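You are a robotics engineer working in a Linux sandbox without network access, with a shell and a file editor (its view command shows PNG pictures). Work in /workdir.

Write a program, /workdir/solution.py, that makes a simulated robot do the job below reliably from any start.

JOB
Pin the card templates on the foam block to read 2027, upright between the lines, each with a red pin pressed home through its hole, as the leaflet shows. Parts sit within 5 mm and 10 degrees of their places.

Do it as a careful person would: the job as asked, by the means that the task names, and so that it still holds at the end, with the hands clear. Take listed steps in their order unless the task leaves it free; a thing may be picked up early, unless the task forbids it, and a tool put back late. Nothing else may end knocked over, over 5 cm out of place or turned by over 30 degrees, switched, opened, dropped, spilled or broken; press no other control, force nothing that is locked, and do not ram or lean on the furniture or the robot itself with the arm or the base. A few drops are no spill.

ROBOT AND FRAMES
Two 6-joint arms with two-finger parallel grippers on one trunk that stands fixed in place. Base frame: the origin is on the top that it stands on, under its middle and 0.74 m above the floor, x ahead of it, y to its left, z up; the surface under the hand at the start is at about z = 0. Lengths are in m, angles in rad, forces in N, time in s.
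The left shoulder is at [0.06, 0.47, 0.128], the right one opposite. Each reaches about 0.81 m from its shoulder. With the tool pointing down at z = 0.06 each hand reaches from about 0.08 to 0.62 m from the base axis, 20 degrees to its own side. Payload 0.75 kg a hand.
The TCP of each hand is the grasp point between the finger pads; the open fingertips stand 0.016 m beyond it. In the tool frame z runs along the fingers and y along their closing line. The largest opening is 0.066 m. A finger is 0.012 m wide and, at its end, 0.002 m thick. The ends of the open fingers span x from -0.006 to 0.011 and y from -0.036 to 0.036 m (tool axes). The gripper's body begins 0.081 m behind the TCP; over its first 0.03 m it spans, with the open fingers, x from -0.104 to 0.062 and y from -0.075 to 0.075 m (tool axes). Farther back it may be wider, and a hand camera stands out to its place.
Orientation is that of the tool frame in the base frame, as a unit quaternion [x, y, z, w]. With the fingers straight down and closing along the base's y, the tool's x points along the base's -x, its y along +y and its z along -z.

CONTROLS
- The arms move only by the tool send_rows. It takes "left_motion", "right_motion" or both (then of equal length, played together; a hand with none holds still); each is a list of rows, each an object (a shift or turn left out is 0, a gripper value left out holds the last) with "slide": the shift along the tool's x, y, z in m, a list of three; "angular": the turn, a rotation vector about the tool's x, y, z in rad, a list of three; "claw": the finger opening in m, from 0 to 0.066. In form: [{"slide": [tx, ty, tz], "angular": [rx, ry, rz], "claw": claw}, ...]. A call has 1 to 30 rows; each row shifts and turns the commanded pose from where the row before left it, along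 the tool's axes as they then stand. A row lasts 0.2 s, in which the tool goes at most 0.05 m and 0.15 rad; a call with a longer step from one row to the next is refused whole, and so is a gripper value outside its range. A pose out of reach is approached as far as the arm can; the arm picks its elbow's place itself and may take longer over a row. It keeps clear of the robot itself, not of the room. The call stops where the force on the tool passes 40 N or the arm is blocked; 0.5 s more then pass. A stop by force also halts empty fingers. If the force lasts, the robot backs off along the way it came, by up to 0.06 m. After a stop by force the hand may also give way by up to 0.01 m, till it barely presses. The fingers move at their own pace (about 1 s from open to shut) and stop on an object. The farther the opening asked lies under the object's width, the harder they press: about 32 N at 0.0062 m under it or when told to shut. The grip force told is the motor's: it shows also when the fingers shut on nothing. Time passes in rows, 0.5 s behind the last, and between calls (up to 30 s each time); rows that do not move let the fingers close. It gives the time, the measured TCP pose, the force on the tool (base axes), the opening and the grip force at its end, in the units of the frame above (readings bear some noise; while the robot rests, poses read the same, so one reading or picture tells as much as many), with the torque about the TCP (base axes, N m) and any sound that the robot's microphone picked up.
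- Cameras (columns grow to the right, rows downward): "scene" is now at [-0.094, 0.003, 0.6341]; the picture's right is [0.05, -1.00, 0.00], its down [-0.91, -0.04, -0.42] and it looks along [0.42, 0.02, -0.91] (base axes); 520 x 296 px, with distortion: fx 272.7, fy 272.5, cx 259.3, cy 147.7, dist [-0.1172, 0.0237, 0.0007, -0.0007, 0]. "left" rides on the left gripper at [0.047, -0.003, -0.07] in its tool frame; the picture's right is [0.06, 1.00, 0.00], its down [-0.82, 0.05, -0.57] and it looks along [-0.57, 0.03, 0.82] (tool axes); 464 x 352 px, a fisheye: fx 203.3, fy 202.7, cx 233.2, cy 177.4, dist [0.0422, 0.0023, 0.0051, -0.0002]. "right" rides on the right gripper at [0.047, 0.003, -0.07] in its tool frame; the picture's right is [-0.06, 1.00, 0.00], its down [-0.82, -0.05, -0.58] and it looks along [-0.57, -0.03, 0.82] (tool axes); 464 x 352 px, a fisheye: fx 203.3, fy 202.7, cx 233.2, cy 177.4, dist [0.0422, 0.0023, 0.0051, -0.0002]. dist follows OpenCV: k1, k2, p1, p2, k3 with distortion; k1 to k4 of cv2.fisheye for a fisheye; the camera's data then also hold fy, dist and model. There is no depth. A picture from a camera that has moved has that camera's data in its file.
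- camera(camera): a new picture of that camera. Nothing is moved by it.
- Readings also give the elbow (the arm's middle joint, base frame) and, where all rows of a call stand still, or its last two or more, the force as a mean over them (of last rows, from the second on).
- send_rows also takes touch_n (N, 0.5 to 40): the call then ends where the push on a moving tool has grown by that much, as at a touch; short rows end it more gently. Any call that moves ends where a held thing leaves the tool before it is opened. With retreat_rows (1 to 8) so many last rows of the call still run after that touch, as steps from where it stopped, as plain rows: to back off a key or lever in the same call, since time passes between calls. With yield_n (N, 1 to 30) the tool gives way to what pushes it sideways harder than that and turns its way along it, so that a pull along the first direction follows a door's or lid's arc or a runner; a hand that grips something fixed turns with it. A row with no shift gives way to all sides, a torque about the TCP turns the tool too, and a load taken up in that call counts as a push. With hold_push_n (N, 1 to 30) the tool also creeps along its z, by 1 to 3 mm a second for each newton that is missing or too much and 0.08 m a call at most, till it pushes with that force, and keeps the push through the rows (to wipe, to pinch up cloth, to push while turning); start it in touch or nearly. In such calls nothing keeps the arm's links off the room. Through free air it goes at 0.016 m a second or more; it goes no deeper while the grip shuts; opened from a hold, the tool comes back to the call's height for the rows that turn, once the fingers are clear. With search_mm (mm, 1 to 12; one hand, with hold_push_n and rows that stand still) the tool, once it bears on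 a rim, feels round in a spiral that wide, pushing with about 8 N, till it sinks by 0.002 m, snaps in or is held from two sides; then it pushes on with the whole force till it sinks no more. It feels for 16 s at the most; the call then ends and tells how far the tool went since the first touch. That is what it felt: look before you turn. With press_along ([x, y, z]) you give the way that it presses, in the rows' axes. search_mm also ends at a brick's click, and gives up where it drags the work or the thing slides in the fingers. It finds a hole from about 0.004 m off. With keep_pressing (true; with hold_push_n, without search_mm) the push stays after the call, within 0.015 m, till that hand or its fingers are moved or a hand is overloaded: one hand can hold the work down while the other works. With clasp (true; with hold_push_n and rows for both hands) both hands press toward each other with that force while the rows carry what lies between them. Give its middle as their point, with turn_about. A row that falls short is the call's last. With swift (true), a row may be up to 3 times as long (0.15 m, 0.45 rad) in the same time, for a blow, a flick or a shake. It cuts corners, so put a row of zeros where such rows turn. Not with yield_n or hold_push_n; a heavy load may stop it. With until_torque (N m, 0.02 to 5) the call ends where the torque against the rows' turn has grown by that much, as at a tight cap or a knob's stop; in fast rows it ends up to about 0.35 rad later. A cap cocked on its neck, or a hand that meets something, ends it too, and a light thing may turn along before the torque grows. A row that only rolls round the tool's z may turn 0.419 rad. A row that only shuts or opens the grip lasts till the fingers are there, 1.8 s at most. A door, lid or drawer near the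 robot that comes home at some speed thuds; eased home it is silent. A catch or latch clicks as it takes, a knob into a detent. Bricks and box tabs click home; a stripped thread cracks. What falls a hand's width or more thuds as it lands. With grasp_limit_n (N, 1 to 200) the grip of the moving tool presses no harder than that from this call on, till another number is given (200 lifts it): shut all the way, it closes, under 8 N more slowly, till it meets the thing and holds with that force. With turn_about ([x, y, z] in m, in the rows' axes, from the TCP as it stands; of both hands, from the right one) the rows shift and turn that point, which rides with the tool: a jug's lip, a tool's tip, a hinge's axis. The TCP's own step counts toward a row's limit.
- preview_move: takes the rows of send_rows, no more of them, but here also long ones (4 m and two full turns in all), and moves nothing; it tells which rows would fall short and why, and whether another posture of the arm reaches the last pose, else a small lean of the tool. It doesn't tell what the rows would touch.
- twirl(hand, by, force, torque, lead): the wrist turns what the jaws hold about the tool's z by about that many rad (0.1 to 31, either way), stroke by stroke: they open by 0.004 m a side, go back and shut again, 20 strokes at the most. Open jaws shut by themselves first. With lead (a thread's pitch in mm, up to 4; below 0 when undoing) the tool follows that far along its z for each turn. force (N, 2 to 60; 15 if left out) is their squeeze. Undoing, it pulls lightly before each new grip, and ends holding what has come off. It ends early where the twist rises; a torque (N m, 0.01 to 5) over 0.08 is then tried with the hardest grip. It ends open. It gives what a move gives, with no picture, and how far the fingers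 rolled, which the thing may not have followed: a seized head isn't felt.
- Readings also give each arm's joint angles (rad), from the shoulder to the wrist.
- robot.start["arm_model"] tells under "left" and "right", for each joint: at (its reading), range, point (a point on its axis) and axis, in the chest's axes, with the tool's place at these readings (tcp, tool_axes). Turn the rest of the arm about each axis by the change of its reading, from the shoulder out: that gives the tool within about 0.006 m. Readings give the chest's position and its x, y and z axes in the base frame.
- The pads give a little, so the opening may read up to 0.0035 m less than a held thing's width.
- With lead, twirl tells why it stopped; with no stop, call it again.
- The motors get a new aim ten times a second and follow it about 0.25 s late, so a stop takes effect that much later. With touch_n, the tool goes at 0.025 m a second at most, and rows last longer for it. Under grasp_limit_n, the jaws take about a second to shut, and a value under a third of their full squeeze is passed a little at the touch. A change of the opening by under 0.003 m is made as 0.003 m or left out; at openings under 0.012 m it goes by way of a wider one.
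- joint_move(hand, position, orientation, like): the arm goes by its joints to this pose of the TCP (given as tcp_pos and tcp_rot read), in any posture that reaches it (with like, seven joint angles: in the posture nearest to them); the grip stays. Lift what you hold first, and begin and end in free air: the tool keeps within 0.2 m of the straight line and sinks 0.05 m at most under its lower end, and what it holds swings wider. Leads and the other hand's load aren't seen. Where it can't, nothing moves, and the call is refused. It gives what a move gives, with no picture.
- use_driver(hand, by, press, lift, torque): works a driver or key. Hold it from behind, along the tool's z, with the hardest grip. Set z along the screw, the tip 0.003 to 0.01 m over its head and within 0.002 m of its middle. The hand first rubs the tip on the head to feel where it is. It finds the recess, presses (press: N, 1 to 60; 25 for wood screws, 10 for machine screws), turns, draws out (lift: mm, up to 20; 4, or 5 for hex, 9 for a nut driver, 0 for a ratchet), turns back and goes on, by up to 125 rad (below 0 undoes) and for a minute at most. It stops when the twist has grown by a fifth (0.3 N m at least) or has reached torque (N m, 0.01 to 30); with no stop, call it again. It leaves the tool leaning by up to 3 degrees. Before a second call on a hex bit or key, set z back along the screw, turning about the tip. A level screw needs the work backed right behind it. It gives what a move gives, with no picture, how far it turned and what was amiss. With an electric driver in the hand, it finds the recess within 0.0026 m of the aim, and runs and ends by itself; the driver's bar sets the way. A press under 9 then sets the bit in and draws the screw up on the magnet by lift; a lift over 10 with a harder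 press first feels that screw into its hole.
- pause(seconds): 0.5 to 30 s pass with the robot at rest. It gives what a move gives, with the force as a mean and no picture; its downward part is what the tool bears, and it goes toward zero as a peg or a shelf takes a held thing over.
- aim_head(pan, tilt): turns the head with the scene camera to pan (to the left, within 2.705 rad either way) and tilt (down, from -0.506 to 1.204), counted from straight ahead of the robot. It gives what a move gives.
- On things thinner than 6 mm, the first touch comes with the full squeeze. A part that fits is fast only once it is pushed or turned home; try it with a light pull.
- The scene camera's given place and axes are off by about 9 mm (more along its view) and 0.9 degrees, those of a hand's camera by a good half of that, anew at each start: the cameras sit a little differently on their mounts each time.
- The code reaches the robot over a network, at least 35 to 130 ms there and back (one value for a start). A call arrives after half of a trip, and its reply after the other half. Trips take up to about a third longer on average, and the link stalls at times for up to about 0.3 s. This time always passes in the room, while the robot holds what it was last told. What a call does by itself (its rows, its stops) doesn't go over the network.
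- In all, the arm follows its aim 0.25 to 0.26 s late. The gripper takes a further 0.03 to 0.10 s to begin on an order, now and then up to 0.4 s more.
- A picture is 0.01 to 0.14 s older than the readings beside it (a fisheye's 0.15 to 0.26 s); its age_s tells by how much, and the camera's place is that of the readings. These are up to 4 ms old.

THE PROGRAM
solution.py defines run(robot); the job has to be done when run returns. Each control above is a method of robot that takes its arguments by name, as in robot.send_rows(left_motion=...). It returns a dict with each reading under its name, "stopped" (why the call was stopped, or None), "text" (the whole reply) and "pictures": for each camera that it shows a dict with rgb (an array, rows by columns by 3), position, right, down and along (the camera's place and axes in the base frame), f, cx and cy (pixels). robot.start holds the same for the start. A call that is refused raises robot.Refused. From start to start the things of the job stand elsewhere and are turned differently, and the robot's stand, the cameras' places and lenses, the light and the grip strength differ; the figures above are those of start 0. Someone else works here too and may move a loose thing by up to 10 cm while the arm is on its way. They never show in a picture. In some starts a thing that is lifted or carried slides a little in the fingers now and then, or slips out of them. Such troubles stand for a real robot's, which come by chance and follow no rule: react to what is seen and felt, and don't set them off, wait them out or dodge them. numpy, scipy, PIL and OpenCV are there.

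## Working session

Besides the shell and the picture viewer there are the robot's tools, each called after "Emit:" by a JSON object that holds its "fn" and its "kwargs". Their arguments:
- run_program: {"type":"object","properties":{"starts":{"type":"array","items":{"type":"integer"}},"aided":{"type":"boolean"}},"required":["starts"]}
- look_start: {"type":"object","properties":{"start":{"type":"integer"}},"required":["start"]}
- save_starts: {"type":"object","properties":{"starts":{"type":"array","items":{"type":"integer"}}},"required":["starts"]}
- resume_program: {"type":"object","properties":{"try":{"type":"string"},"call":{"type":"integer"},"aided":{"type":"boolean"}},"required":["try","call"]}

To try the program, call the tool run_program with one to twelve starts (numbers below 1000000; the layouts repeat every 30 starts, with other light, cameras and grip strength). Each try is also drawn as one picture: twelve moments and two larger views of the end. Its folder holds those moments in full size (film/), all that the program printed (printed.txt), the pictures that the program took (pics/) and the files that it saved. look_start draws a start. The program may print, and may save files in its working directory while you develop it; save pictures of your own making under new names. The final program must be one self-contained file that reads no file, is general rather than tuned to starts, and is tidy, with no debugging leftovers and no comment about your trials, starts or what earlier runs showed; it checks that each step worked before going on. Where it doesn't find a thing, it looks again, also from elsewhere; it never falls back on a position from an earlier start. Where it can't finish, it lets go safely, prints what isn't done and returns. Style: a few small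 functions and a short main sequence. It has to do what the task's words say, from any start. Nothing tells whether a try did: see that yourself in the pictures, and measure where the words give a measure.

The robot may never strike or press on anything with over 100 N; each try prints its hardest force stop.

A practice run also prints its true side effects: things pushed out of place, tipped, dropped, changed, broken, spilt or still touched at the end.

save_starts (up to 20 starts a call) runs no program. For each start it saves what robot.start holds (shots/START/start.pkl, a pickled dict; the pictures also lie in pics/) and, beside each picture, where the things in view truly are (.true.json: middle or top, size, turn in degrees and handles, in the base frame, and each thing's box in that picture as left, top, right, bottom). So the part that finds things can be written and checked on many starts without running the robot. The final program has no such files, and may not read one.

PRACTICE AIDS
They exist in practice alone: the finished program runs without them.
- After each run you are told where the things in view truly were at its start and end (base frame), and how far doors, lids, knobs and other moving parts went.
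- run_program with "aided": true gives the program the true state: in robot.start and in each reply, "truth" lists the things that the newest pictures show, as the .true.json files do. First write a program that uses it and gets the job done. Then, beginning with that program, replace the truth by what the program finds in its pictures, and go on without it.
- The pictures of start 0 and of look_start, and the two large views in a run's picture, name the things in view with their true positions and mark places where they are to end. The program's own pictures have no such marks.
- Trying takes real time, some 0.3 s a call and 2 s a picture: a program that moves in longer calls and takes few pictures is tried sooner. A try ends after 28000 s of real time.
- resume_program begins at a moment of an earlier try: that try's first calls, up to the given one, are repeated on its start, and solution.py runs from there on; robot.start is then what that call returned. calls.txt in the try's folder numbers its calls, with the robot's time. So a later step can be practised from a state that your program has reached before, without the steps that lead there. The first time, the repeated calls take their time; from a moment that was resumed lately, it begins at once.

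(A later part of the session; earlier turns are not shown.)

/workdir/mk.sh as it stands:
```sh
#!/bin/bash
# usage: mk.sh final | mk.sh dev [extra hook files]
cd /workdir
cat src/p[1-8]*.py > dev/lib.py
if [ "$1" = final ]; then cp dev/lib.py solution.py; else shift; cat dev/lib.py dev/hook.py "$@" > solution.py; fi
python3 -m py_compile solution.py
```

```bash
cd /workdir; cat src/p4_arm* src/p5_find*
```

```text
# ---------------------------------------------------------------- the arms

JOINTS = [0, 1, 3, 4, 5, 6]
DEAD_BAND = np.array([4.5, 10, 4.5, 0, 0, 0]) / 1000
STIFFNESS = np.array([100, 230, 190, 90, 90, 15]) * 1000.0
WAIST_LIMIT = 76.5 * DEG
JOINT_ERROR = np.array([1.2, 1.5, 1.5, 2.5, 2.5, 2.5]) * DEG
FINGERTIP = np.array([8.8, 0, 16.5])
TRAVEL_Z = 100.0


def tool_at(tip, heading, lean):
    """The tool with its fingertips at tip, its camera toward heading and leaning that way (degrees)."""
    turn = frame(turn=(0, lean * DEG, 0)) @ frame(turn=(np.pi, 0, 0))
    return yawed(tip, heading * DEG) @ turn @ frame(-FINGERTIP)


def tip_of(tool):
    return placed(tool, FINGERTIP)


def tips_of(tool, opening):
    return placed(tool, FINGERTIP + [[0, opening / 2, 0], [0, -opening / 2, 0]])


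def rows_between(start, end):
    """The fewest rows that lead from one pose to the other."""
    step = twist_between(np.eye(4), inverse(start) @ end)
    count = int(max(np.linalg.norm(step[:3]) / 0.145, np.linalg.norm(step[3:]) / 48)) + 1
    turn, shift = step[:3] / count, step[3:] / count / 1000
    return [{"slide": placed(frame(turn=-i * turn), shift).tolist(), "angular": turn.tolist()}
            for i in range(count)]


class Arm:
    """One arm: its kinematics, its friction, the error in its readings, and what it holds."""

    def __init__(self, robot, side):
        self.robot, self.side, self.reply = robot, side, robot.start
        self.sign = 1 if side == "left" else -1
        model, chest = robot.start["arm_model"][side], np.array(robot.start["chest position"])
        self.zero, self.limits = np.array(model["at"])[JOINTS], np.array(model["range"])[JOINTS]
        self.pivots = 1000 * (np.array(model["point"])[JOINTS] + chest)
        self.axes = unit(np.array(model["axis"])[JOINTS])
        self.tool = frame(1000 * (model["tcp"] + chest),
                          Rotation.from_matrix(np.transpose(model["tool_axes"])).as_rotvec())
        self.joints = self.aim = self.read_joints()
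        self.heading = np.zeros(6)
        self.mount = inverse(self.read_pose()) @ picture_pose(robot.start["pictures"][side])
        self.load, self.held, self.width = None, None, 0
        self.calibrated = self.snapped = False
        self.forget()

    def forget(self):
        self.error, self.cov = np.zeros(9), np.diag(np.r_[JOINT_ERROR, 15, 15, 4] ** 2)
        self.looked_from = self.joints

    def read(self, name):
        return np.array(self.reply[f"{self.side}_{name}"])

    def read_pose(self):
        return frame(1000 * self.read("tcp_pos"), Rotation.from_quat(self.read("tcp_rot")).as_rotvec())

    def read_joints(self):
        """The joint angles, refined by the pose reading unless the arm is stretched too straight for that."""
        angles = self.read("joint angles")[JOINTS]
        with suppress(Trouble):
            return self.solve(self.read_pose(), angles)
        return angles

    @property
    def opening(self):
        return 1000 * float(self.read("opening"))

    def forward(self, joints, end=np.eye(4)):
        """The pose of something fixed to the tool, and its twist for each joint's turn."""
        chain, axes, pivots = np.eye(4), [], []
        for axis, pivot, angle in zip(self.axes, self.pivots, joints - self.zero):
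            axes.append(chain[:3, :3] @ axis)
            pivots.append(placed(chain, pivot))
            chain = chain @ frame(pivot, axis * angle) @ frame(-pivot)
        pose = chain @ self.tool @ end
        return pose, np.c_[axes, np.cross(axes, pose[:3, 3] - pivots)].T

    def solve(self, goal, joints):
        scale = np.r_[200, 200, 200, 1, 1, 1]
        for _ in range(40):
            pose, slope = self.forward(joints)
            miss, slope = twist_between(pose, goal) * scale, slope * scale[:, None]
            if np.abs(miss).max() < 0.005:
                return joints
            step = np.linalg.solve(slope.T @ slope + np.eye(6), slope.T @ miss)
            joints = joints + step / max(1, 2 * np.abs(step).max())
        raise Trouble(f"the {self.side} hand cannot reach there")

    def joints_for(self, goal):
        """The readings at which the tool truly has this pose, with the elbow up."""
        wrist = placed(goal, [0, 0, -200]) - self.pivots[1]
        waist = np.arctan2(-self.sign * wrist[1], wrist[0])
        roll = waist + self.sign * np.arctan2(-goal[0, 1], goal[1, 1])
        seed = np.array([waist, 0.3, 1.1, 0, 1.7, (roll + np.pi) % (2 * np.pi) - np.pi])
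        return self.solve(shifted(goal, -self.error[6:]), seed) - self.error[:6]

    def room(self, goal):
        """How many mm the wrist is then from the limits of its reach; below 0 if beyond them."""
        try:
            joints = self.joints_for(goal)
        except Trouble:
            return -100
        wrist = placed(self.forward(joints)[0], [0, 0, -200]) - self.pivots[1]
        stops = np.minimum(joints - self.limits[:, 0], self.limits[:, 1] - joints).min()
        return min(600 - np.linalg.norm(wrist), (WAIST_LIMIT - joints[0]) * np.hypot(*wrist[:2]), 200 * stops)

    def camera(self, error):
        pose, slope = self.forward(self.joints + error[:6], self.mount)
        return shifted(pose, error[6:]), np.c_[slope, np.eye(6)[:, 3:]]

    def pose_at(self, joints):
        return shifted(self.forward(joints + self.error[:6])[0], self.error[6:])

    @property
    def pose(self):
        return self.pose_at(self.joints)

    def look(self):
        moved = np.abs(self.joints - self.looked_from)
        drift = 0.002 + 0.02 * np.minimum(moved + 0.3 * moved.max(), 0.8)
        self.cov, self.looked_from = self.cov + np.diag(np.r_[drift, 0, 0, 0] ** 2), self.joints
        view = View(self.robot.camera(camera=self.side)["pictures"][self.side], self)
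        view.hide_fingers(Fingers(self.opening).borders, self.mount)
        if isinstance(self.load, Card):
            view.hide_load(placed(self.held, self.load.points), self.mount)
        return view

    def calibrate(self, views):
        """Learn where the camera truly sits on the hand, from the fingertips against the brightest ground."""
        view, shape = views[-1], Fingers(self.opening)
        view.rgb = np.max([other.rgb for other in views], 0)
        guess = view.slide(shape, self.pose, lattice((24, 24, 28), (1.2, 1.2, 2)) @ view.camera[:3, :3].T)
        seen = view.expect(shape, guess, spread(0.3, 0.3, 5, 5), (3, 2, 1.5, 1.5), held=True)
        self.mount, self.calibrated = inverse(seen) @ self.pose @ self.mount, True

    def send(self, aims, claw=None, **options):
        """Play the rows that lead through these joint aims."""
        poses = [self.forward(aim)[0] for aim in [self.aim, *aims]]
        rows = [row for start, end in zip(poses, poses[1:]) for row in rows_between(start, end)]
        if claw is not None:
            rows[0]["claw"] = claw / 1000
        for first in range(0, len(rows), 30):
            self.reply = self.robot.send_rows(**{f"{self.side}_motion": rows[first:first + 30]}, **options)
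            self.snapped |= "snap" in self.reply["text"]
            if self.reply["stopped"]:
                break
        self.joints, self.aim = self.read_joints(), aims[-1]
        if self.reply["stopped"] or "short by" in self.reply["text"]:
            self.aim, self.heading = self.joints, np.zeros(6)
            reason = self.reply["stopped"] or f"the {self.side} hand fell short of its aim"
            if self.load and "left the tool" in reason:
                self.release()
            raise Trouble(reason)

    def drive(self, way, speed, claw=None, still=2, bend=lambda joints: joints):
        """Turn the joints by this much, first taking up the friction of those that turn back."""
        span = twist_between(self.forward(self.joints)[0], self.forward(self.joints + way)[0])
        count = int(max(np.linalg.norm(span[3:]), 320 * np.linalg.norm(way)) / speed) + 1
        heading = np.where(np.abs(way) > 0.002, np.sign(way), self.heading)
        lead, self.heading = self.aim - self.joints + (heading - self.heading) * DEAD_BAND, heading
        aims = [bend(self.joints + way * (i + 1) / count) + lead for i in range(count)]
        self.send(aims + aims[-1:] * still, claw)

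    def move(self, goal, speed=10, claw=None):
        self.drive(self.joints_for(goal) - self.joints, speed, claw)

    def slide(self, shift, speed, still=2):
        goal = shifted(self.forward(self.joints)[0], shift)
        self.drive(self.solve(goal, self.joints) - self.joints, speed, still=still)

    def aloft(self, joints):
        """These joints, with the shoulder raised so far that the fingertips pass over everything."""
        lack = max(TRAVEL_Z - tip_of(self.pose_at(joints))[2], 0)
        return joints + np.eye(6)[1] * lack / self.forward(joints, frame(FINGERTIP))[1][5, 1]

    def travel(self, goal, claw=None):
        """Rise, and go above the goal without dipping on the way."""
        lack = TRAVEL_Z - tip_of(self.pose)[2]
        if lack > 8:
            self.slide(UP * min(lack, 40), 20, still=0)
        if lack > 48:
            self.drive(self.aloft(self.joints) - self.joints, 30, still=0)
        end = self.joints_for(raised(goal, np.clip(TRAVEL_Z - tip_of(goal)[2], 0, 40)))
        self.drive(self.aloft(end) - self.joints, 35, claw, bend=self.aloft)

    def slope(self):
        """A way up along which no big joint has to turn back on coming down, nor the fingers move sideways."""
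        outward = unit((placed(self.pose, [0, 0, -200]) - self.pivots[1]) * [1, 1, 0])
        ways = [UP + 0.15 * (outward + side * np.cross(UP, outward)) for side in (1, -1)]
        return min(ways, key=lambda way: abs(way @ self.pose[:3, 1]))

    def descend(self, point, target, heights):
        """Bring a point of the tool down toward the target by stages, correcting at each."""
        for height in heights:
            self.slide(target + height * self.slope() - placed(self.pose, point), 3, still=1)
            if (placed(self.pose, point) - target)[2] > height + 4.5 and self.read("ft_force")[2] > 12:
                raise Trouble(f"something is in the {self.side} hand's way")

    def press(self, force, line, sag):
        """Push straight down with this force, on the upright line through a pose of the readings."""
        depth = self.forward(self.joints)[0][2, 3] - line[2, 3]
        joints = self.solve(shifted(line, UP * depth), self.joints)
        aim = joints + sag - force * self.forward(joints)[1][5] / STIFFNESS
        self.send([self.aim + (aim - self.aim) * part for part in (0.25, 0.5, 0.75, 1, 1)])

    def grip(self, shape, pose, width):
        self.load, self.held, self.width, self.snapped = shape, inverse(self.pose) @ pose, width, False
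        self.send([self.aim] * 2, 0, grasp_limit_n=shape.SQUEEZE)
        self.check_grip()

    def check_grip(self):
        if abs(self.opening - self.width) > 4:
            self.release()
            raise Trouble(f"the {self.side} hand has no proper hold")

    def release(self):
        """Open the fingers a little and rise clear."""
        self.load = None
        self.send([self.aim] * 2, min(max(self.width + 6, 22), 66), grasp_limit_n=200)
        self.slide(UP * 28, 6)

    def lowest(self):
        """The height of the lowest point of the load and the fingertips."""
        load = placed(self.pose @ self.held, self.load.points)
        return np.vstack([load, tips_of(self.pose, self.width)])[:, 2].min()



# ---------------------------------------------------------------- finding things

def likely_poses(view, shape, centre, half, yaws, least=0.55):
    """Where a flat shape may lie, level with centre and near it: (likeness, pose), best first."""
    step, radius = shape.GRAIN, shape.RADIUS // shape.GRAIN * shape.GRAIN
    image, places = view.from_above(view.image(shape), centre + UP * shape.TOP, np.add(half, radius), step)
    cells = int(radius / step)
    grid = np.stack(np.mgrid[-cells:cells + 1, -cells:cells + 1], -1) * step
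    beyond = shape.beyond(grid.reshape(-1, 2)).reshape(grid.shape[:2]).astype("float32") / step
    scores = []
    for yaw in yaws:
        turn = cv2.getRotationMatrix2D((cells, cells), yaw / DEG, 1)
        turned = cv2.warpAffine(beyond, turn, beyond.shape, borderValue=99)
        scores.append(cv2.matchTemplate(image, np.clip(0.5 - turned / 2, 0, 1), cv2.TM_CCOEFF_NORMED,
                                        mask=(turned < 6).astype("float32")))
    scores = np.nan_to_num(scores, posinf=0)
    best = scores.max(0)
    peaks = np.argwhere((best == cv2.dilate(best, np.ones((25, 25)))) & (best > least))
    found = [(best[i, j], yawed(places[i + cells, j + cells] - UP * shape.TOP, yaws[scores[:, i, j].argmax()]))
             for i, j in peaks]
    return sorted(found, key=lambda item: -item[0])


def red_spots(view, centre, half):
    """The places, level with centre, of red patches of about a pin's size."""
    image, places = view.from_above(view.rgb[..., 0] - 1.7 * view.rgb[..., 1], centre, half)
    count, labels, stats, _ = cv2.connectedComponentsWithStats((image > 20).astype("uint8"))
    return [places[labels == i].mean(0) for i in range(1, count) if 40 < stats[i, cv2.CC_STAT_AREA] < 900]


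def find_foam(views):
    for view in views:
        for _, guess in likely_poses(view, FOAM, np.array([200, 0, FOAM_Z]), (150, 220), np.arange(-45, 46, 5) * DEG):
            pose = view.fit(FOAM, guess, spread(0.01, 3, 10, 0.01), FINE, shifts((5, 5), 5), least=0.6)
            if pose is not None:
                return pose
    raise Trouble("the block is not in sight")
```

```bash
cd /workdir; cat src/p6_bench* src/p7_cards*
```

```text
# ---------------------------------------------------------------- the bench

PINNED_Z = 72.0
SPARE_PLACES = [yawed((100, y, BOARD_Z - FOAM_Z), yaw * DEG)
                for yaw in (0, 45, -45, 90, -90, 120, -120, 180) for y in (0, 60, -60, 110)]
HOUSINGS = np.vstack([lattice((15, 24, 0), (10, 8, 1)) + (50, 0, -53),
                      lattice((80, 75, 0), (16, 15, 1)) + (-22, 0, -81)])


def hand_points(opening):
    """Points on the outside of the fingers, the camera and the gripper's body."""
    fingers = [np.linspace(border[1:7], border[2:8], 4).reshape(-1, 3) for border in Fingers(opening).borders]
    return np.vstack([*fingers, HOUSINGS])


def at_least(tool, height):
    return raised(tool, max(height - tip_of(tool)[2], 0))


class Bench:
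    """The robot at its work: where the block is, what is in the way, and how far the job is."""

    def __init__(self, robot):
        self.robot, self.foam, self.pierced = robot, None, False
        self.pinned, self.setbacks, self.misses, self.emptied = 0, 0, [], []
        self.left, self.right = self.arms = Arm(robot, "left"), Arm(robot, "right")

    @property
    def card(self):
        return DIGITS[self.pinned]

    @property
    def slot(self):
        return self.foam @ frame(SLOTS[self.pinned])

    @property
    def hole(self):
        return placed(self.foam, HOLES[self.pinned])

    @property
    def spare_places(self):
        """Poses on the free part of the board, between the block and the leaflet."""
        return [self.foam @ place for place in SPARE_PLACES]

    @property
    def rest_places(self):
        """Poses for the next card on the rests that have been emptied, its top jutting out toward the right hand."""
        rests = [self.foam @ yawed((*rest, REST_Z - FOAM_Z), -90 * DEG) for rest in RESTS]
        return [rest @ frame((3.5, 0, 0) - self.card.middle) for rest in rests
                if any(distance(rest[:3, 3], place) < 20 for place in self.emptied)]

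    def ground(self, points, pins=False):
        """The height of the kit under each point."""
        boxes = np.array(BOXES + [(x, y, 8, 8, PINNED_Z) for x, y, _ in HOLES[:self.pinned * pins]])
        away = placed(inverse(self.foam), points)[..., None, :2] - boxes[:, :2]
        return ((np.abs(away) < boxes[:, 2:4]).all(-1) * boxes[:, 4]).max(-1)

    def resting(self, view, point, height):
        """The place on the ground above which a point of that height shows like this one."""
        for level in (FOAM_Z, RAIL_Z, REST_Z, BOARD_Z, 0):
            place = view.behind(point, level + height) - UP * height
            if self.ground(place) >= level:
                return place

    def leeway(self, tool, *openings):
        """How far the fingertips are above the kit."""
        tips = np.vstack([tips_of(tool, opening) for opening in openings])
        return (tips[:, 2] - self.ground(tips)).min()

    def clearance(self, tool, opening):
        """By how much the hand clears the kit; only the fingertips may bear on it."""
        points = hand_points(opening)
        needed = np.clip((FINGERTIP[2] - points[:, 2]) / 3 - 5, -5, 4)
        points = placed(tool, points)
        return (points[:, 2] - self.ground(points, pins=True) - needed).min()

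    def suited(self, ways):
        """The ways, (arm, tool pose, ...), that are clear and in easy reach; failing that, those that barely are."""
        for room, slack in ((15, 0), (3, 4)):
            found = False
            for way in ways:
                arm, tools, opening = way[:3]
                if all(self.clearance(tool, opening) > -slack
                       and arm.room(tool) > room and arm.room(raised(tool, 40)) > room for tool in tools):
                    found = True
                    yield way
            if found:
                return

    def choose(self, ways, purpose):
        for way in self.suited(ways):
            return way
        raise Trouble(f"no hand can get to {purpose}")

    def missed(self, tool):
        """How often a grip like this one has just failed."""
        return sum(distance(tip_of(tool), tip_of(other)) < 8 and tool[:3, 1] @ other[:3, 1] > 0.95
                   for other in self.misses)

    def free_arms(self, point):
        """The empty hands, that on the point's side first."""
        return [arm for arm in self.arms[::1 if point[1] > -60 else -1] if arm.load is None]

    def send_in(self, arm, goal, claw=None):
        """Travel with one hand while the other keeps out of the way."""
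        self.park(self.right if arm is self.left else self.left)
        arm.travel(goal, claw)

    def needle_is_in(self, arm):
        point = placed(arm.pose, arm.held[:3, 3])
        return arm.load is PIN and point[2] < self.ground(point) - 2 and point[2] > RAIL_Z

    def park(self, arm):
        """Take the hand aside; it keeps only a pin that is ready to go in."""
        if arm.load and self.needle_is_in(arm):
            arm.release()
        if arm.load not in (None, PIN):
            rests = self.rest_places if arm.load is self.card else []
            self.set_down(arm, rotated(rests + self.spare_places, self.setbacks // 2))
        goal = tool_at((250, 340 * arm.sign, 170), 0, 0)
        if np.linalg.norm(tip_of(arm.pose) - tip_of(goal)) > 35:
            arm.travel(goal, None if arm.load else 66)

    def set_down(self, arm, places):
        """Lay the load down at the first of these poses that the hand gets to; a touch ends the way down."""
        ways = [(arm, [place @ inverse(arm.held)], arm.width, place[2, 3]) for place in places]
        _, (tool,), _, level = self.choose(ways, "a free place")
        arm.travel(tool)
        with suppress(Trouble):
            arm.move(raised(tool, 30))
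            arm.descend(FINGERTIP, tip_of(arm.pose) + UP * (level - 1 - arm.lowest()), (8, 0))
        arm.release()

    def scenes(self):
        """Pictures by the head camera with the hands aside, straight ahead first."""
        for pan, tilt in ((0, 1.05), (0.4, 1.15), (-0.4, 1.15)):
            for arm in self.arms:
                self.park(arm)
            self.robot.aim_head(pan=pan, tilt=tilt)
            picture = self.robot.camera(camera="scene")["pictures"]["scene"]
            yield View(picture, Head(picture))

    def views(self):
        """Pictures of the board for as long as more are asked for: by the head, then by the hands."""
        for view in self.scenes():
            view.fit(FOAM, self.foam, KNOWN, FINE, shifts((8, 8), 8))
            yield view
        for x, y in product((-10, 100), (200, 0, -200)):
            view = self.look_at(placed(self.foam, (x, y, 40)))
            if view is not None:
                yield view

    def sight(self, arm):
        """A picture by the hand, with the arm's error corrected by the block in it."""
        view = arm.look()
        view.expect(FOAM, self.foam, KNOWN, (14, *COARSE[:4]), shifts((10, 10), 10))
        lengthwise = np.outer(np.arange(-10, 11, 2), np.r_[0, 0, 0, self.foam[:3, 1]])
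        view.fit(Foam(HOLES[self.pinned + 1:]), self.foam, KNOWN, COARSE[3:], lengthwise)
        return view

    def look_at(self, point):
        """A close picture of a place, if a hand can get above it."""
        ways = [(arm, [at_least(tool_at(point + UP * 33, heading * arm.sign, lean), height)], 66)
                for height, arm, lean, heading in product((60, 85), self.free_arms(point), (20, 32), (20, 0, 50, 80))]
        for arm, (tool,), _ in self.suited(ways):
            self.send_in(arm, raised(tool, 12), 66)
            arm.move(raised(tool, 12), 15)
            return self.sight(arm) if self.ground(point) == FOAM_Z else arm.look()

    def calibrate(self, arm, posts):
        """Show the hand's camera its fingertips against the white block, from each of these poses."""
        views = [View(self.robot.start["pictures"][arm.side], arm)]
        for post in posts:
            self.send_in(arm, post)
            views.append(arm.look())
        arm.calibrate(views)

    def orient(self):
        """Find the block, and let each arm learn from it how far its readings are off."""
        self.foam = find_foam(self.scenes())
        for arm in (self.right, self.left):
            arm.forget()
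            post = self.foam @ tool_at((50 - 15 * (self.setbacks % 3), 110 * arm.sign, 70), 20 * arm.sign, 10)
            if arm.calibrated:
                self.send_in(arm, post)
            else:
                self.calibrate(arm, [self.foam @ tool_at((55, 80 * arm.sign, 50), 35 * arm.sign, 15), post])
            arm.look().expect(FOAM, self.foam, KNOWN, (14, *COARSE), shifts((45, 45), 15), least=0.75)


# ---------------------------------------------------------------- handling

def pick(bench, arm, shape, pose, grip, width):
    """Close in on a thing, measuring it anew as the hand comes down, and grip it."""
    tilt = tilt_of(pose) / DEG
    doubt = spread(0.01 + 0.3 * tilt, 2, 2, 0.7 + 0.2 * tilt)
    bench.misses.append(pose @ grip)
    bench.send_in(arm, pose @ grip, opening_for(width))
    for height in (45, 22):
        arm.move(shifted(pose @ grip, arm.slope() * height))
        pose = arm.look().expect(shape, pose, doubt, COARSE, shifts((8, 8), 8))
    for heights in ((12, 5), (0,)):
        arm.descend(FINGERTIP, tip_of(pose @ grip), heights)
        pose = arm.look().expect(shape, pose, doubt, least=0.4)
    for _ in range(3):
        lack = (tip_of(arm.pose) - tip_of(pose @ grip))[2]
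        if min(lack, bench.leeway(arm.pose, arm.opening)) > 1 and arm.read("ft_force")[2] < 8:
            arm.slide(-lack * arm.slope(), 3, still=1)
    arm.grip(shape, pose, width)


def opening_for(width):
    return min(width + 11, 66)


def grips_on(bench, shape, pose):
    """The grips on a lying thing, (tool pose, width), first those with room for the fingers below its edge.

    Without that room only the fingers' very tips get beside a card, and they hold just a single stroke.
    """
    grips = []
    for flip, leans, (point, heading, width) in product((0, 180), shape.LEANS, shape.grips):
        for lean in leans:
            grip = yawed((*point, shape.GRIP_HEIGHT), (heading + flip) * DEG) @ tool_at((2, 0, 0), 0, lean)
            lack = np.ceil(max(-bench.leeway(pose @ grip, width, opening_for(width)), 0))
            if width < 20 or not lack:
                grips.append((lack, grip, width))
    return [grip[1:] for grip in sorted(grips, key=lambda grip: grip[0])]


def carrying_ways(bench, shape, pose, goals):
    """The ways to bring a lying thing to one of the goals; last come those by a grip that has just failed."""
    ways = [(arm, [pose @ grip], opening_for(width), grip, width)
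            for arm, (grip, width) in product(bench.free_arms(pose[:3, 3]), grips_on(bench, shape, pose))]
    ways = [(arm, [goal @ grip], opening, grip, width, goal, bench.missed(tool))
            for goal, (arm, (tool,), opening, grip, width) in product(goals, bench.suited(ways))]
    return sorted(ways, key=lambda way: way[-1])


def take(bench, shape, pose, goals):
    """Grip a lying thing in a way that also suits one of the goals; return the arm and that goal."""
    arm, _, _, grip, width, goal, _ = bench.choose(carrying_ways(bench, shape, pose, goals), f"the {shape.name}")
    pick(bench, arm, shape, pose, grip, width)
    return arm, goal


def lift(bench, shape, pose, goals):
    arm, goal = take(bench, shape, pose, goals)
    arm.slide(UP * 20, 5)
    measure_load(arm, arm.look())
    bench.misses = []
    return arm, goal


def measure_load(arm, view):
    """Learn how the thing now sits in the fingers."""
    arm.check_grip()
    pose = view.expect(arm.load, arm.pose @ arm.held, spread(2.5, 2.5, 2, 1), COARSE[1:], shifts((5, 5), 5), held=True)
    arm.held = inverse(arm.pose) @ pose


# ---------------------------------------------------------------- the cards

YAWS = np.arange(-180, 180, 12) * DEG
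TILTS = np.pad(lattice((25, 25), (25, 25)) * DEG, ((0, 0), (0, 4)))


def examine_card(bench, place):
    """The face that the next digit's card shows at a place and its pose, or None if a close look finds none."""
    view, fits = bench.look_at(place), []
    for face in FACES[bench.card] if view else []:
        for _, guess in likely_poses(view, face, place, (25, 25), YAWS, 0.45)[:2]:
            pose = view.fit(face, guess, spread(15, 10, 10, 10), COARSE, TILTS, least=0.7, held=True)
            if pose is not None and tilt_of(pose) < (45 if view.match > 0.85 else 5) * DEG:
                fits.append((view.match, face, pose))
    if not fits:
        return None
    _, face, pose = max(fits, key=lambda fit: fit[0])
    if tilt_of(pose) < 5 * DEG:
        start = np.r_[0, 0, 0, view.behind(pose[:3, 3], place[2]) - place]
        flat = view.fit(face, yawed(place, yaw_of(pose)), spread(0.01, 3, 4, 0.5), COARSE, [start])
        pose = pose if flat is None else flat
    return face, hole_end_first(view, pose) if face is NOUGHT else pose


def hole_end_first(view, pose):
    """The nought's outline fits either way round; its hole tells which is right."""
    def card_colour(pose):
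        points = NOUGHT.hole + UP * NOUGHT.TOP + lattice((1, 1, 0), (1, 1, 1))
        return sample(NOUGHT.colour(view.rgb), view.pixels(placed(pose, points))).mean()
    return min(pose, pose @ yawed(0, np.pi), key=card_colour)


def likely_places(bench, view):
    """Where a card of the next digit may lie: those on the block first, then the nearest; faint likenesses last."""
    ranked = []
    for face in FACES[bench.card]:
        for likeness, guess in likely_poses(view, face, placed(bench.foam, (40, 0, -25)), (165, 370), YAWS, 0.6):
            place = bench.resting(view, guess[:3, 3], 0)
            ranked.append((likeness < 0.77 and place[2] < FOAM_Z - 1, distance(place, bench.slot[:3, 3]), place))
    return [place for *_, place in sorted(ranked, key=lambda item: item[:2])]


def find_card(bench):
    """The face and pose of a loose card of the next digit."""
    ruled_out = list(placed(bench.foam, SLOTS[:bench.pinned]))
    for view in bench.views():
        places = (place for place in likely_places(bench, view)
                  if all(distance(place, other) > 20 for other in ruled_out))
        for place in islice(places, 5):
            found = examine_card(bench, place)
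            if found:
                return found
            ruled_out.append(place)
    raise Trouble(f"no loose {bench.card.name} is in sight")


def turn_over(bench, back, pose):
    """Bring a face-down card past the upright, and draw the hand from under it so that it tips onto the board."""
    def post(lean, aside, height):
        return bench.foam @ tool_at((130, aside * arm.sign, height), -90 * arm.sign, lean)
    arm, _ = lift(bench, back, pose, [pose])
    way_in = [post(-35, 20, 100), post(-58, 0, 110), post(-82, 0, 110)]
    arm.travel(way_in[0])
    try:
        for tool in *way_in[1:], post(-82, -40, 68):
            arm.move(tool, 20)
        arm.load = None
        arm.move(post(-82, 60, 85), 45, claw=40)
    finally:
        for tool in way_in[::-1]:
            arm.move(tool, 30)


def find_card_face_up(bench):
    for _ in range(4):
        face, pose = find_card(bench)
        if face is bench.card:
            return pose
        turn_over(bench, face, pose)
    raise Trouble(f"the {bench.card.name} stays face down")


def lies_well(bench, pose, tolerance):
    """Whether the card lies upright in its slot, with its hole over the block's."""
    turn = np.linalg.norm(twist_between(bench.slot, pose)[:3])
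    return distance(placed(pose, bench.card.hole), bench.hole) < tolerance and turn < 5.5 * DEG


def reaches_slot(bench, pose):
    return any(bench.suited(carrying_ways(bench, bench.card, pose, [bench.slot])))


def place_card(bench, arm):
    """Lower the card with its hole over the block's, and let it go; one that is nearly there stays low."""
    goal = bench.slot
    if distance(placed(arm.pose, arm.held[:3, 3]), goal[:3, 3]) > 10:
        arm.travel(shifted(goal @ inverse(arm.held), arm.slope() * 30))
    measure_load(arm, bench.sight(arm))
    if arm.room(goal @ inverse(arm.held)) < 3:
        raise Trouble(f"the slot is beyond the {arm.side} hand's reach")
    arm.move(shifted(goal @ inverse(arm.held), arm.slope() * 18), 8)
    for heights in ((9, 5), (2.5, 0.3)):
        measure_load(arm, bench.sight(arm))
        hole = placed(arm.held, bench.card.hole)
        target = bench.hole + UP * (placed(arm.pose, hole)[2] - arm.lowest())
        arm.descend(hole, target, heights)
    for _ in range(3):
        if distance(placed(arm.pose, hole), target) > 1.3:
            arm.descend(hole, target, (0.3,))
    arm.release()


def lay_card(bench):
    """Bring the next digit's card into its slot, and return its pose there.

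    A hand that does not reach the slot leaves the card for the other: on a rest, failing that on the board.
    """
    card, pose = bench.card, find_card_face_up(bench)
    for tries_left in range(4, -1, -1):
        if bench.pierced or lies_well(bench, pose, 1.9 if tries_left > 1 else 2.5):
            return pose
        if not tries_left:
            raise Trouble(f"the {card.name} does not come to lie over its hole")
        if bench.right.load and not reaches_slot(bench, pose):
            bench.set_down(bench.right, bench.spare_places)
        relays = [place for place in bench.rest_places if reaches_slot(bench, place)] + bench.spare_places
        arm, goal = lift(bench, card, pose, [bench.slot, *relays])
        bench.emptied.append(pose[:3, 3])
        if goal[2, 3] < RAIL_Z:
            bench.set_down(arm, [goal, *relays])
            pose = find_card_face_up(bench)
        else:
            place_card(bench, arm)
            pose = bench.sight(arm).expect(card, bench.slot, spread(0.01, 5, 4, 0.1), COARSE, shifts((6, 6), 6))


def straighten(bench, card, slot):
    """See that a pinned card is still upright; if not, turn it back about its pin."""
    pin = placed(slot, card.hole)
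    turns = [twist_between(slot, yawed(pin, yaw * DEG) @ frame(-pin) @ slot) for yaw in range(-20, 21, 5)]
    for tries_left in range(3, -1, -1):
        view = bench.look_at(slot[:3, 3])
        pose = view and view.fit(card, slot, spread(0.01, 10, 5, 0.1), COARSE[1:], turns)
        if pose is None:
            raise Trouble(f"the pinned {card.name} is not seen")
        askew = yaw_of(inverse(slot) @ pose)
        if abs(askew) < 6.5 * DEG:
            return
        if not tries_left:
            raise Trouble(f"the pinned {card.name} stays askew")
        arm, _ = take(bench, card, pose, [slot])
        try:
            arm.move(yawed(pin, -askew) @ frame(-pin) @ arm.pose, 2)
        finally:
            arm.release()
```

```bash
cd /workdir; cat src/p8_pins*; cat dev/flip.py; cat dev/hook.py
```

```text
# ---------------------------------------------------------------- the pins

HEADINGS = (-35, -20, -50, -65, -78, -5)
STANDING_GRIPS = [tool_at((1, 0, 15.3), 0, lean) for lean in (30, 35, 40)]
LYING_GRIPS = [tool_at((0, 0, 16), 0, lean) for lean in (55, 60, 65)]
PIN_WIDTH, STANDING_DEPTH, HOME_DEPTH = 11.5, 14.5, 13.0


def point_first(view, pose):
    """A lying pin's head looks much the same either way round; the needle tells which is right."""
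    def streak(pose):
        image = view.rgb.mean(2)
        points = lattice((4, 0, 0), (1, 1, 1)) + (16, 0, LYING_PIN.AXIS[2, 3])
        cut = np.array([sample(image, view.pixels(placed(pose, points + (0, y, 0)))).mean()
                        for y in np.arange(-4, 4.1, 0.5)])
        left, middle, right = cut[:-8], cut[4:-4], cut[8:]
        return np.nan_to_num(np.abs(2 * middle - left - right) - np.abs(left - right)).max()
    return max(pose, pose @ yawed(0, np.pi), key=streak)


def examine_pin(bench, place):
    """The shape and pose of a pin from a close look at a place, or None if there is none."""
    view = bench.look_at(place + UP * 8)
    spots = red_spots(view, place + UP * 8, (35, 35)) if view else []
    if not spots:
        return None
    place = min(spots, key=lambda spot: distance(spot, place)) - UP * 8
    in_holder = abs(place[2] - RAIL_Z) < 1
    if in_holder or distance(place, bench.hole) < 12:
        doubt = spread(0.01, 0.01, 4, 0.5 if in_holder else 6)
        pose = view.fit(PIN, frame(place - UP * STANDING_DEPTH), doubt, COARSE, shifts((4, 4), 4), least=0.6)
        if pose is not None:
            return PIN, pose
    turns = np.outer(np.arange(-90, 90, 15) * DEG, [0, 0, 1, 0, 0, 0])
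    pose = view.fit(LYING_PIN, frame(place), spread(0.01, 90, 4, 1), COARSE[1:], turns, least=0.55)
    return None if pose is None else (LYING_PIN, point_first(view, pose))


def find_pin(bench):
    """The shape and pose of a loose pin: one on the block first, then those in the holder."""
    taken = placed(bench.foam, HOLES[:bench.pinned])
    for view in bench.views():
        spots = red_spots(view, placed(bench.foam, (30, 0, -16)), (170, 400))
        places = [bench.resting(view, spot, 8) for spot in spots]
        places = [place for place in places if all(distance(place, other) > 10 for other in taken)]
        for place in sorted(places, key=lambda place: (-place[2], place[1]))[:5]:
            found = examine_pin(bench, place)
            if found:
                return found
    raise Trouble("no loose pin is in sight")


def pin_ways(bench, poses, grips):
    """The ways for the right hand to take a pin at one of these poses and press it home."""
    return [(bench.right, [pose @ grip, yawed(bench.hole - UP * HOME_DEPTH, heading * DEG) @ grip],
             opening_for(PIN_WIDTH), pose, grip) for grip, heading, pose in product(grips, HEADINGS, poses)]


def take_standing_pin(bench, pose):
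    poses = [yawed(pose[:3, 3], heading * DEG) for heading in rotated((-25, -50, 0, -75), len(bench.misses))]
    arm, *_, pose, grip = bench.choose(pin_ways(bench, poses, STANDING_GRIPS), "the pin")
    pick(bench, arm, PIN, pose, grip, PIN_WIDTH)


def take_lying_pin(bench, pose):
    """Grip a lying pin from behind; if it lies badly for that, only lay it down better.

    On the white block its needle does not show, so from there it always goes to the board first.
    """
    axis, direct = LYING_PIN.AXIS, pose[2, 3] < FOAM_Z - 5 and not bench.misses
    for arm, *_, grip in bench.suited(pin_ways(bench, [pose @ axis], LYING_GRIPS) if direct else []):
        pick(bench, arm, LYING_PIN, pose, axis @ grip, PIN_WIDTH)
        arm.load, arm.held = PIN, arm.held @ axis
        return
    ways = pin_ways(bench, [place @ axis for place in bench.spare_places], LYING_GRIPS)
    goals = [way[3] @ inverse(axis) for way in islice(bench.suited(ways), 8)] + bench.spare_places
    arm, goal = lift(bench, LYING_PIN, pose, goals)
    bench.set_down(arm, [goal, *goals])


def take_pin(bench):
    """See to it that the right hand holds a pin."""
    for _ in range(4):
        if bench.right.load is None:
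            shape, pose = find_pin(bench)
            (take_standing_pin if shape is PIN else take_lying_pin)(bench, pose)
    if bench.right.load is None:
        raise Trouble("no pin lies so that it can be pressed in")
    bench.misses = []


def side_view(bench, laid):
    """A picture by the left hand; along the block, the card tells its place better than the block does."""
    view = bench.sight(bench.left)
    bench.left.cov[6:8, 6:8] += 16 * np.eye(2)
    view.fit(bench.card, laid, KNOWN, COARSE[1:], shifts((6, 6), 6))
    return view


def measure_pin(arm, own, side):
    """Learn from two pictures how the pin sits in the fingers; tell whether its needle shows."""
    arm.check_grip()
    pose, doubt, shows = arm.pose @ arm.held, spread(1.5, 0.01, 1.5, 1.5), False
    for view, shape, reaches, widen in ((own, PIN, COARSE[1:], 5), (own, NEEDLE, FINE[1:], 1),
                                        (side, FLANGE, FINE[1:], 1), (side, NEEDLE, (2, 1.5, 1.5), 1)):
        seen = view.fit(shape, pose, doubt, reaches, least=0.5 if shape is NEEDLE else 0.35, held=True)
        shows |= shape is NEEDLE and view.match > 0.3
        if seen is not None:
            pose, doubt = seen, widen * view.doubt + spread(0.1, 0.01, 0.1, 0.1)
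    arm.held = inverse(arm.pose) @ pose
    return shows


def steer_pin(bench, laid):
    """Bring the needle's point into the card's hole while the left hand watches from the side."""
    arm, hole = bench.right, bench.hole
    bench.sight(arm)
    pin = arm.pose @ arm.held
    upright = frame(hole + arm.slope() * 22, np.cross(pin[:3, 2], UP)) @ frame(-pin[:3, 3])
    arm.move(upright @ arm.pose, 8)
    bench.sight(arm)
    needle_shows = False
    for heights in ((13, 8), (4,), (1.5,)):
        mouth = (hole + placed(laid, bench.card.hole)) / 2 + UP * Card.TOP
        arm.descend(arm.held[:3, 3], mouth, heights)
        view = bench.sight(arm)
        laid = view.expect(bench.card, laid, spread(0.01, 1, 1, 0.01), FINE)
        if not lies_well(bench, laid, 3):
            raise Trouble(f"the {bench.card.name} has left its place")
        needle_shows |= measure_pin(arm, view, side_view(bench, laid))
    if not needle_shows:
        arm.load, arm.held = LYING_PIN, arm.held @ inverse(LYING_PIN.AXIS)
        raise Trouble("the needle does not point at the hole")
    arm.descend(arm.held[:3, 3], (hole + placed(laid, bench.card.hole)) / 2, (-0.5,))


def press_pin(bench):
    """Press the pin in, step by step harder; tell whether its needle has entered."""
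    arm = bench.right
    miss = bench.hole - placed(arm.pose, arm.held[:3, 3])
    line, sag = shifted(arm.forward(arm.joints)[0], miss), arm.aim - arm.joints
    for force in (3, 6, 8, 10, 11, 12, 13, 14, 15, 16, 18):
        arm.press(force, line, sag)
        depth = (bench.hole - placed(arm.pose, arm.held[:3, 3]))[2]
        stuck = depth < 2 and (force > 11 or force > 7 and arm.read("ft_force")[2] > 9)
        if stuck or depth > HOME_DEPTH + 1:
            break
    arm.press(0, line, sag)
    return not stuck


def watch(bench):
    """Post the left hand where it sees the hole from the side of the right hand."""
    side = yaw_of(bench.right.pose @ bench.right.held) / DEG + 105
    bench.left.travel(tool_at(placed(yawed(bench.hole, side * DEG), (150, 0, 45)), side, 30), 66)
    bench.sight(bench.left)


def insert_pin(bench, laid):
    """Carry the pin to the hole and press it in, aiming anew if it stands on the rim."""
    arm, bench.pierced = bench.right, False
    arm.slide(UP * 25, 3)
    homes = [yawed(bench.hole - UP * HOME_DEPTH, heading * DEG) for heading in HEADINGS]
    _, (tool,), _ = bench.choose([(arm, [home @ inverse(arm.held)], 22) for home in homes], "the hole")
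    bench.send_in(arm, shifted(tool, arm.slope() * 43))
    watch(bench)
    for _ in range(3):
        steer_pin(bench, laid)
        bench.pierced = press_pin(bench)
        if bench.pierced:
            return
        arm.slide(UP * 12, 3)
    raise Trouble("the needle does not find the hole")


def pin_card(bench, laid):
    """Press a pin home through the card, and see that it is home."""
    take_pin(bench)
    arm, again = bench.right, bench.needle_is_in(bench.right)
    if again:
        watch(bench)
        press_pin(bench)
    else:
        insert_pin(bench, laid)
    arm.release()
    guess = frame(placed(laid, bench.card.hole) - UP * 12)
    pin = side_view(bench, laid).expect(PIN, guess, spread(1, 0.01, 1, 3), COARSE[1:])
    if FOAM_Z - pin[2, 3] < HOME_DEPTH - 1.2 or not (arm.snapped or again):
        raise Trouble("the pin is not home yet")
    bench.pinned, bench.pierced, bench.setbacks = bench.pinned + 1, False, 0


# ---------------------------------------------------------------- the job

PATIENCE = 15


def clear_away(bench):
    """Put down whatever is still held, and take both hands aside."""
    for arm, _ in product(bench.arms, range(3)):
        try:
            if arm.load:
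                bench.set_down(arm, bench.spare_places)
            bench.park(arm)
        except (Trouble, bench.robot.Refused) as trouble:
            print(f"Trouble in taking the {arm.side} hand aside: {trouble}.")


def work(bench):
    """Do the job, or what is left of it."""
    bench.orient()
    while bench.pinned < len(DIGITS):
        pin_card(bench, lay_card(bench))
    for card, place in zip(DIGITS, SLOTS):
        straighten(bench, card, bench.foam @ frame(place))


def run(robot):
    bench, done = Bench(robot), False
    while not done and bench.setbacks < PATIENCE:
        try:
            work(bench)
            done = True
        except (Trouble, robot.Refused) as trouble:
            print(f"Setback with {bench.pinned} digits pinned: {trouble}.")
            bench.setbacks += 1
    clear_away(bench)
    left = ", ".join(card.name for card in DIGITS[bench.pinned:])
    print("All four digits are pinned upright." if done else
          f"Not done: the digits {left} are not pinned." if left else "Not done: a pinned digit may be askew.")


# ---- dev: turn cards over and over
def work(bench):
    bench.orient()
    Bench.card=DIGITS[3 if int(bench.robot.start['right_tcp_pos'][0]*1e4)%2 else 0]
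    while STATE.setdefault('n',0)<8:
        face,pose=find_card(bench); truth('two' if bench.card is TWO else 'seven')
        STATE['n']+=1
        if face is bench.card:
            face=copy.copy(face); face.LEANS=Back.LEANS; face.grips=[((x,-y),-h,w) for (x,y),h,w in FACES[bench.card][1].grips]
        turn_over(bench,face,pose)
PATIENCE=3


# ---- dev hooks
import re, pickle, time, copy, os, builtins, traceback
np.set_printoptions(precision=1, suppress=True, linewidth=200)
LOG=[]
_F=open('log.txt','w')
def log(*a): builtins.print(*a,file=_F,flush=True)
def print(*a):
    log('!!',*a); builtins.print(*a)
    if 'Setback' in a[0]: log('   at',[f.name+':%d'%f.lineno for f in traceback.extract_tb(__import__('sys').exc_info()[2])][1:])
def show(p):
    if p is None: return 'None'
    e=Rotation.from_matrix(p[:3,:3]).as_euler('xyz',degrees=True)
    return '(%.1f %.1f %.1f | %.1f %.1f %.1f)'%(*p[:3,3],*e)
def sname(s): return s.name if isinstance(s,Card) else type(s).__name__
def overlay(view,shape,pose,col):
    if not hasattr(view,'im'): view.im=cv2.resize(view.lens['rgb'][...,::-1],None,fx=2,fy=2,interpolation=cv2.INTER_CUBIC)
    px=view.trace(shape,pose,view.camera,1.5)[3]
    for u in np.round((px+0.5)*2-0.5).astype(int):
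        if 0<=u[0]<view.im.shape[1] and 0<=u[1]<view.im.shape[0]: view.im[u[1],u[0]]=col
_vinit=View.__init__
def vinit(s,p,o):
    _vinit(s,p,o); s.n=len(LOG); st={k:copy.deepcopy(v) for k,v in o.__dict__.items() if k not in('robot','reply','load')}
    LOG.append(dict(pic=p,state=st,fits=[],truth=TRUTH[0],call=SPY[0].n,foam=BENCH[0].foam,pinned=BENCH[0].pinned,reply={k:v for k,v in getattr(o,'reply',{}).items() if k not in('pictures','truth','arm_model')}))
View.__init__=vinit
_fit=View.fit
def fit(s,shape,guess,doubt,*a,**k):
    s.match=0; before=s.camera; r=_fit(s,shape,guess,doubt,*a,**k)
    LOG[s.n]['fits'].append((sname(shape),guess,doubt,a,k,r,s.match))
    d=twist_between(before,s.camera)
    log('    v%d %s %s m=%.2f %s cam %s %s'%(s.n,getattr(s.owner,'side','h')[0],sname(shape),s.match,show(r) if r is not None else 'NONE '+show(guess),d[:3]/DEG,d[3:]))
    overlay(s,shape,guess if r is None else r,(255,0,255) if r is None else (0,255,0)); cv2.imwrite('v%03d.jpg'%s.n,s.im,[1,88])
    return r
View.fit=fit
TRUTH=[None]; SPY=[None]; BENCH=[None]
class Spy:
    def __init__(s,robot): s.r=robot; s.start=robot.start; s.Refused=robot.Refused; TRUTH[0]=robot.start.get('truth'); s.n=0; s.clock=0
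    def __getattr__(s,name):
        def call(**k):
            r=getattr(s.r,name)(**k); s.n+=1; s.clock=r.get('clock',s.clock)
            if name=='camera': TRUTH[0]=r.get('truth')
            t=' '.join(l for l in r['text'].split('\n') if not re.match(r"(clock|chest|head pan|(left|right)_|(left|right) joints allow)",l)).strip()
            if r.get('stopped') or (t and name=='send_rows' and t!='heard: snap'): log('  #%d'%s.n,t[:200])
            return r
        return call
def truth(*names):
    T=TRUTH[0] or []; b=[t for t in T if 'block' in t['name']]
    L=['%s %s %d %d'%(t['name'].split()[-1],np.round(np.array(t['centre'])*1000).astype(int),t['yaw'],t['tilt']) for t in T if any(n in t['name'] for n in names)]
    if L: log('     true','; '.join(L))
SENDS=[]
_send=Arm.send
def send(s,aims,*a,**k):
    try: return _send(s,aims,*a,**k)
    finally: SENDS.append(dict(side=s.side,n=s.robot.n,aim=aims[-1],joints=s.joints,F=s.read('ft_force'),pose=s.pose,opening=s.opening,load=s.load and s.load.name,text=s.reply['stopped']))
Arm.send=send
_binit=Bench.__init__
def binit(s,r): BENCH[0]=s; _binit(s,r)
Bench.__init__=binit
def wrap(owner,name,before=None,after=None):
    f=owner[name] if isinstance(owner,dict) else getattr(owner,name)
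    def g(*a,**k):
        if before: before(*a,**k)
        r=f(*a,**k)
        if after: after(r,*a,**k)
        return r
    owner.__setitem__(name,g) if isinstance(owner,dict) else setattr(owner,name,g)
G=globals()
def tool_txt(t):
    z=-t[:3,2]; return 'h%d l%d'%(np.arctan2(-t[0,1]*-1,t[1,1]*-1)/DEG,np.arccos(z[2])/DEG)
STATE={}
wrap(G,'lay_card',lambda b: log('SLOT',b.pinned,'call',SPY[0].n,'t %.0f'%SPY[0].clock))
wrap(G,'find_card',after=lambda r,b:(log('  found card',r[0].name,show(inverse(b.foam)@r[1])),truth('card','block') if b.setbacks else 0))
wrap(G,'find_pin',after=lambda r,b:(log('  found',sname(r[0]),show(inverse(b.foam)@r[1])),truth('pin','block') if b.setbacks or r[0] is not PIN else 0))
def _pick(b,arm,shape,pose,grip,width): STATE['grip']=grip; log('  pick',arm.side,sname(shape),'w',width,tool_txt(pose@grip),'call',SPY[0].n)
wrap(G,'pick',_pick)
wrap(Arm,'grip',lambda s,shape,pose,w: log('  miss',tip_of(s.pose)-tip_of(pose@STATE['grip']),'F',s.read('ft_force')),lambda r,s,*a: log('  grip %.1f'%s.opening,s.read('grasp_force')))
def _ml(r,arm,*a):
    d=inverse(STATE['held'])@arm.held
    if np.linalg.norm(d[:3,3])>1.5 or tilt_of(d)>2.5*DEG or abs(yaw_of(d))>2.5*DEG: log('  inhand shift',show(d),'%.1f'%arm.opening)
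def _mp(r,arm,*a):
    p=arm.pose@arm.held; log('  two-view',show(inverse(STATE['held'])@arm.held),'tip',p[:3,3]-BENCH[0].hole,'tilt %.1f'%(tilt_of(p)/DEG),[t['tilt'] for t in TRUTH[0] or [] if 'pin' in t['name'] and t['centre'][2]>.066])
wrap(G,'measure_load',lambda arm,*a: STATE.update(held=arm.held),_ml)
wrap(G,'measure_pin',lambda arm,*a: STATE.update(held=arm.held),_mp)
wrap(G,'place_card',lambda b,arm: log('  place',arm.side,tool_txt(b.slot@inverse(arm.held)),'call',SPY[0].n))
def _lw(r,b,pose,tol):
    d=placed(pose,b.card.hole)-b.hole
    if tol<2.9 and np.linalg.norm(d)<40: log(' RESULT card',b.pinned,d[:2],'yaw %.1f'%(yaw_of(inverse(b.slot)@pose)/DEG),r)
wrap(G,'lies_well',after=_lw)
def _pr(r,s,force,*a):
    at=placed(s.pose,s.held[:3,3])-BENCH[0].hole; STATE['push'].append('%d:%s%.0f%s'%(force,at if force in(3,0) else '%.1f/'%at[2],s.read('ft_force')[2],'*'*('snap' in s.reply['text'])))
wrap(Arm,'press',after=_pr)
wrap(G,'press_pin',lambda b: STATE.update(push=[tool_txt(b.right.pose),str(placed(b.right.pose,b.right.held[:3,3])-b.hole)]),lambda r,b: log('  push',' '.join(STATE['push']),r))
wrap(Bench,'set_down',lambda b,arm,places: log('  set_down',arm.side,arm.load.name,show(inverse(b.foam)@places[0]),'call',SPY[0].n))
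wrap(G,'pin_card',after=lambda r,b,laid: log(' RESULT pin',b.pinned-1,LOG[-1]['fits'][-1][5][:3,3]-placed(b.foam,HOLES[b.pinned-1]),'m %.2f'%LOG[-1]['fits'][-1][6]))
wrap(G,'straighten',after=lambda r,b,card,slot: log(' RESULT final',card.name,show(inverse(slot)@LOG[-1]['fits'][-1][5]),'m %.2f'%LOG[-1]['fits'][-1][6],'call',SPY[0].n))
wrap(G,'turn_over',lambda b,back,pose: log('  TURN OVER'),lambda r,*a: log('  turned, call',SPY[0].n))
_run=run
def run(robot):
    t=time.process_time(); SPY[0]=Spy(robot)
    try: _run(SPY[0])
    finally:
        pickle.dump(LOG,open('log.pkl','wb')); pickle.dump(SENDS,open('sends.pkl','wb')); log('END cpu',round(time.process_time()-t),'views',len(LOG),'t %.0f'%SPY[0].clock)
```

```bash
cd /workdir; mkdir -p old/c14; cp src/* old/c14/; ./mk.sh dev; tail -3 solution.py; awk 'length>120{print FILENAME": "FNR}' src/*; python3 -m pyflakes dev/lib.py 2>&1 | head
```

```text
    try: _run(SPY[0])
    finally:
        pickle.dump(LOG,open('log.pkl','wb')); pickle.dump(SENDS,open('sends.pkl','wb')); log('END cpu',round(time.process_time()-t),'views',len(LOG),'t %.0f'%SPY[0].clock)
python3.13: No module named pyflakes
```

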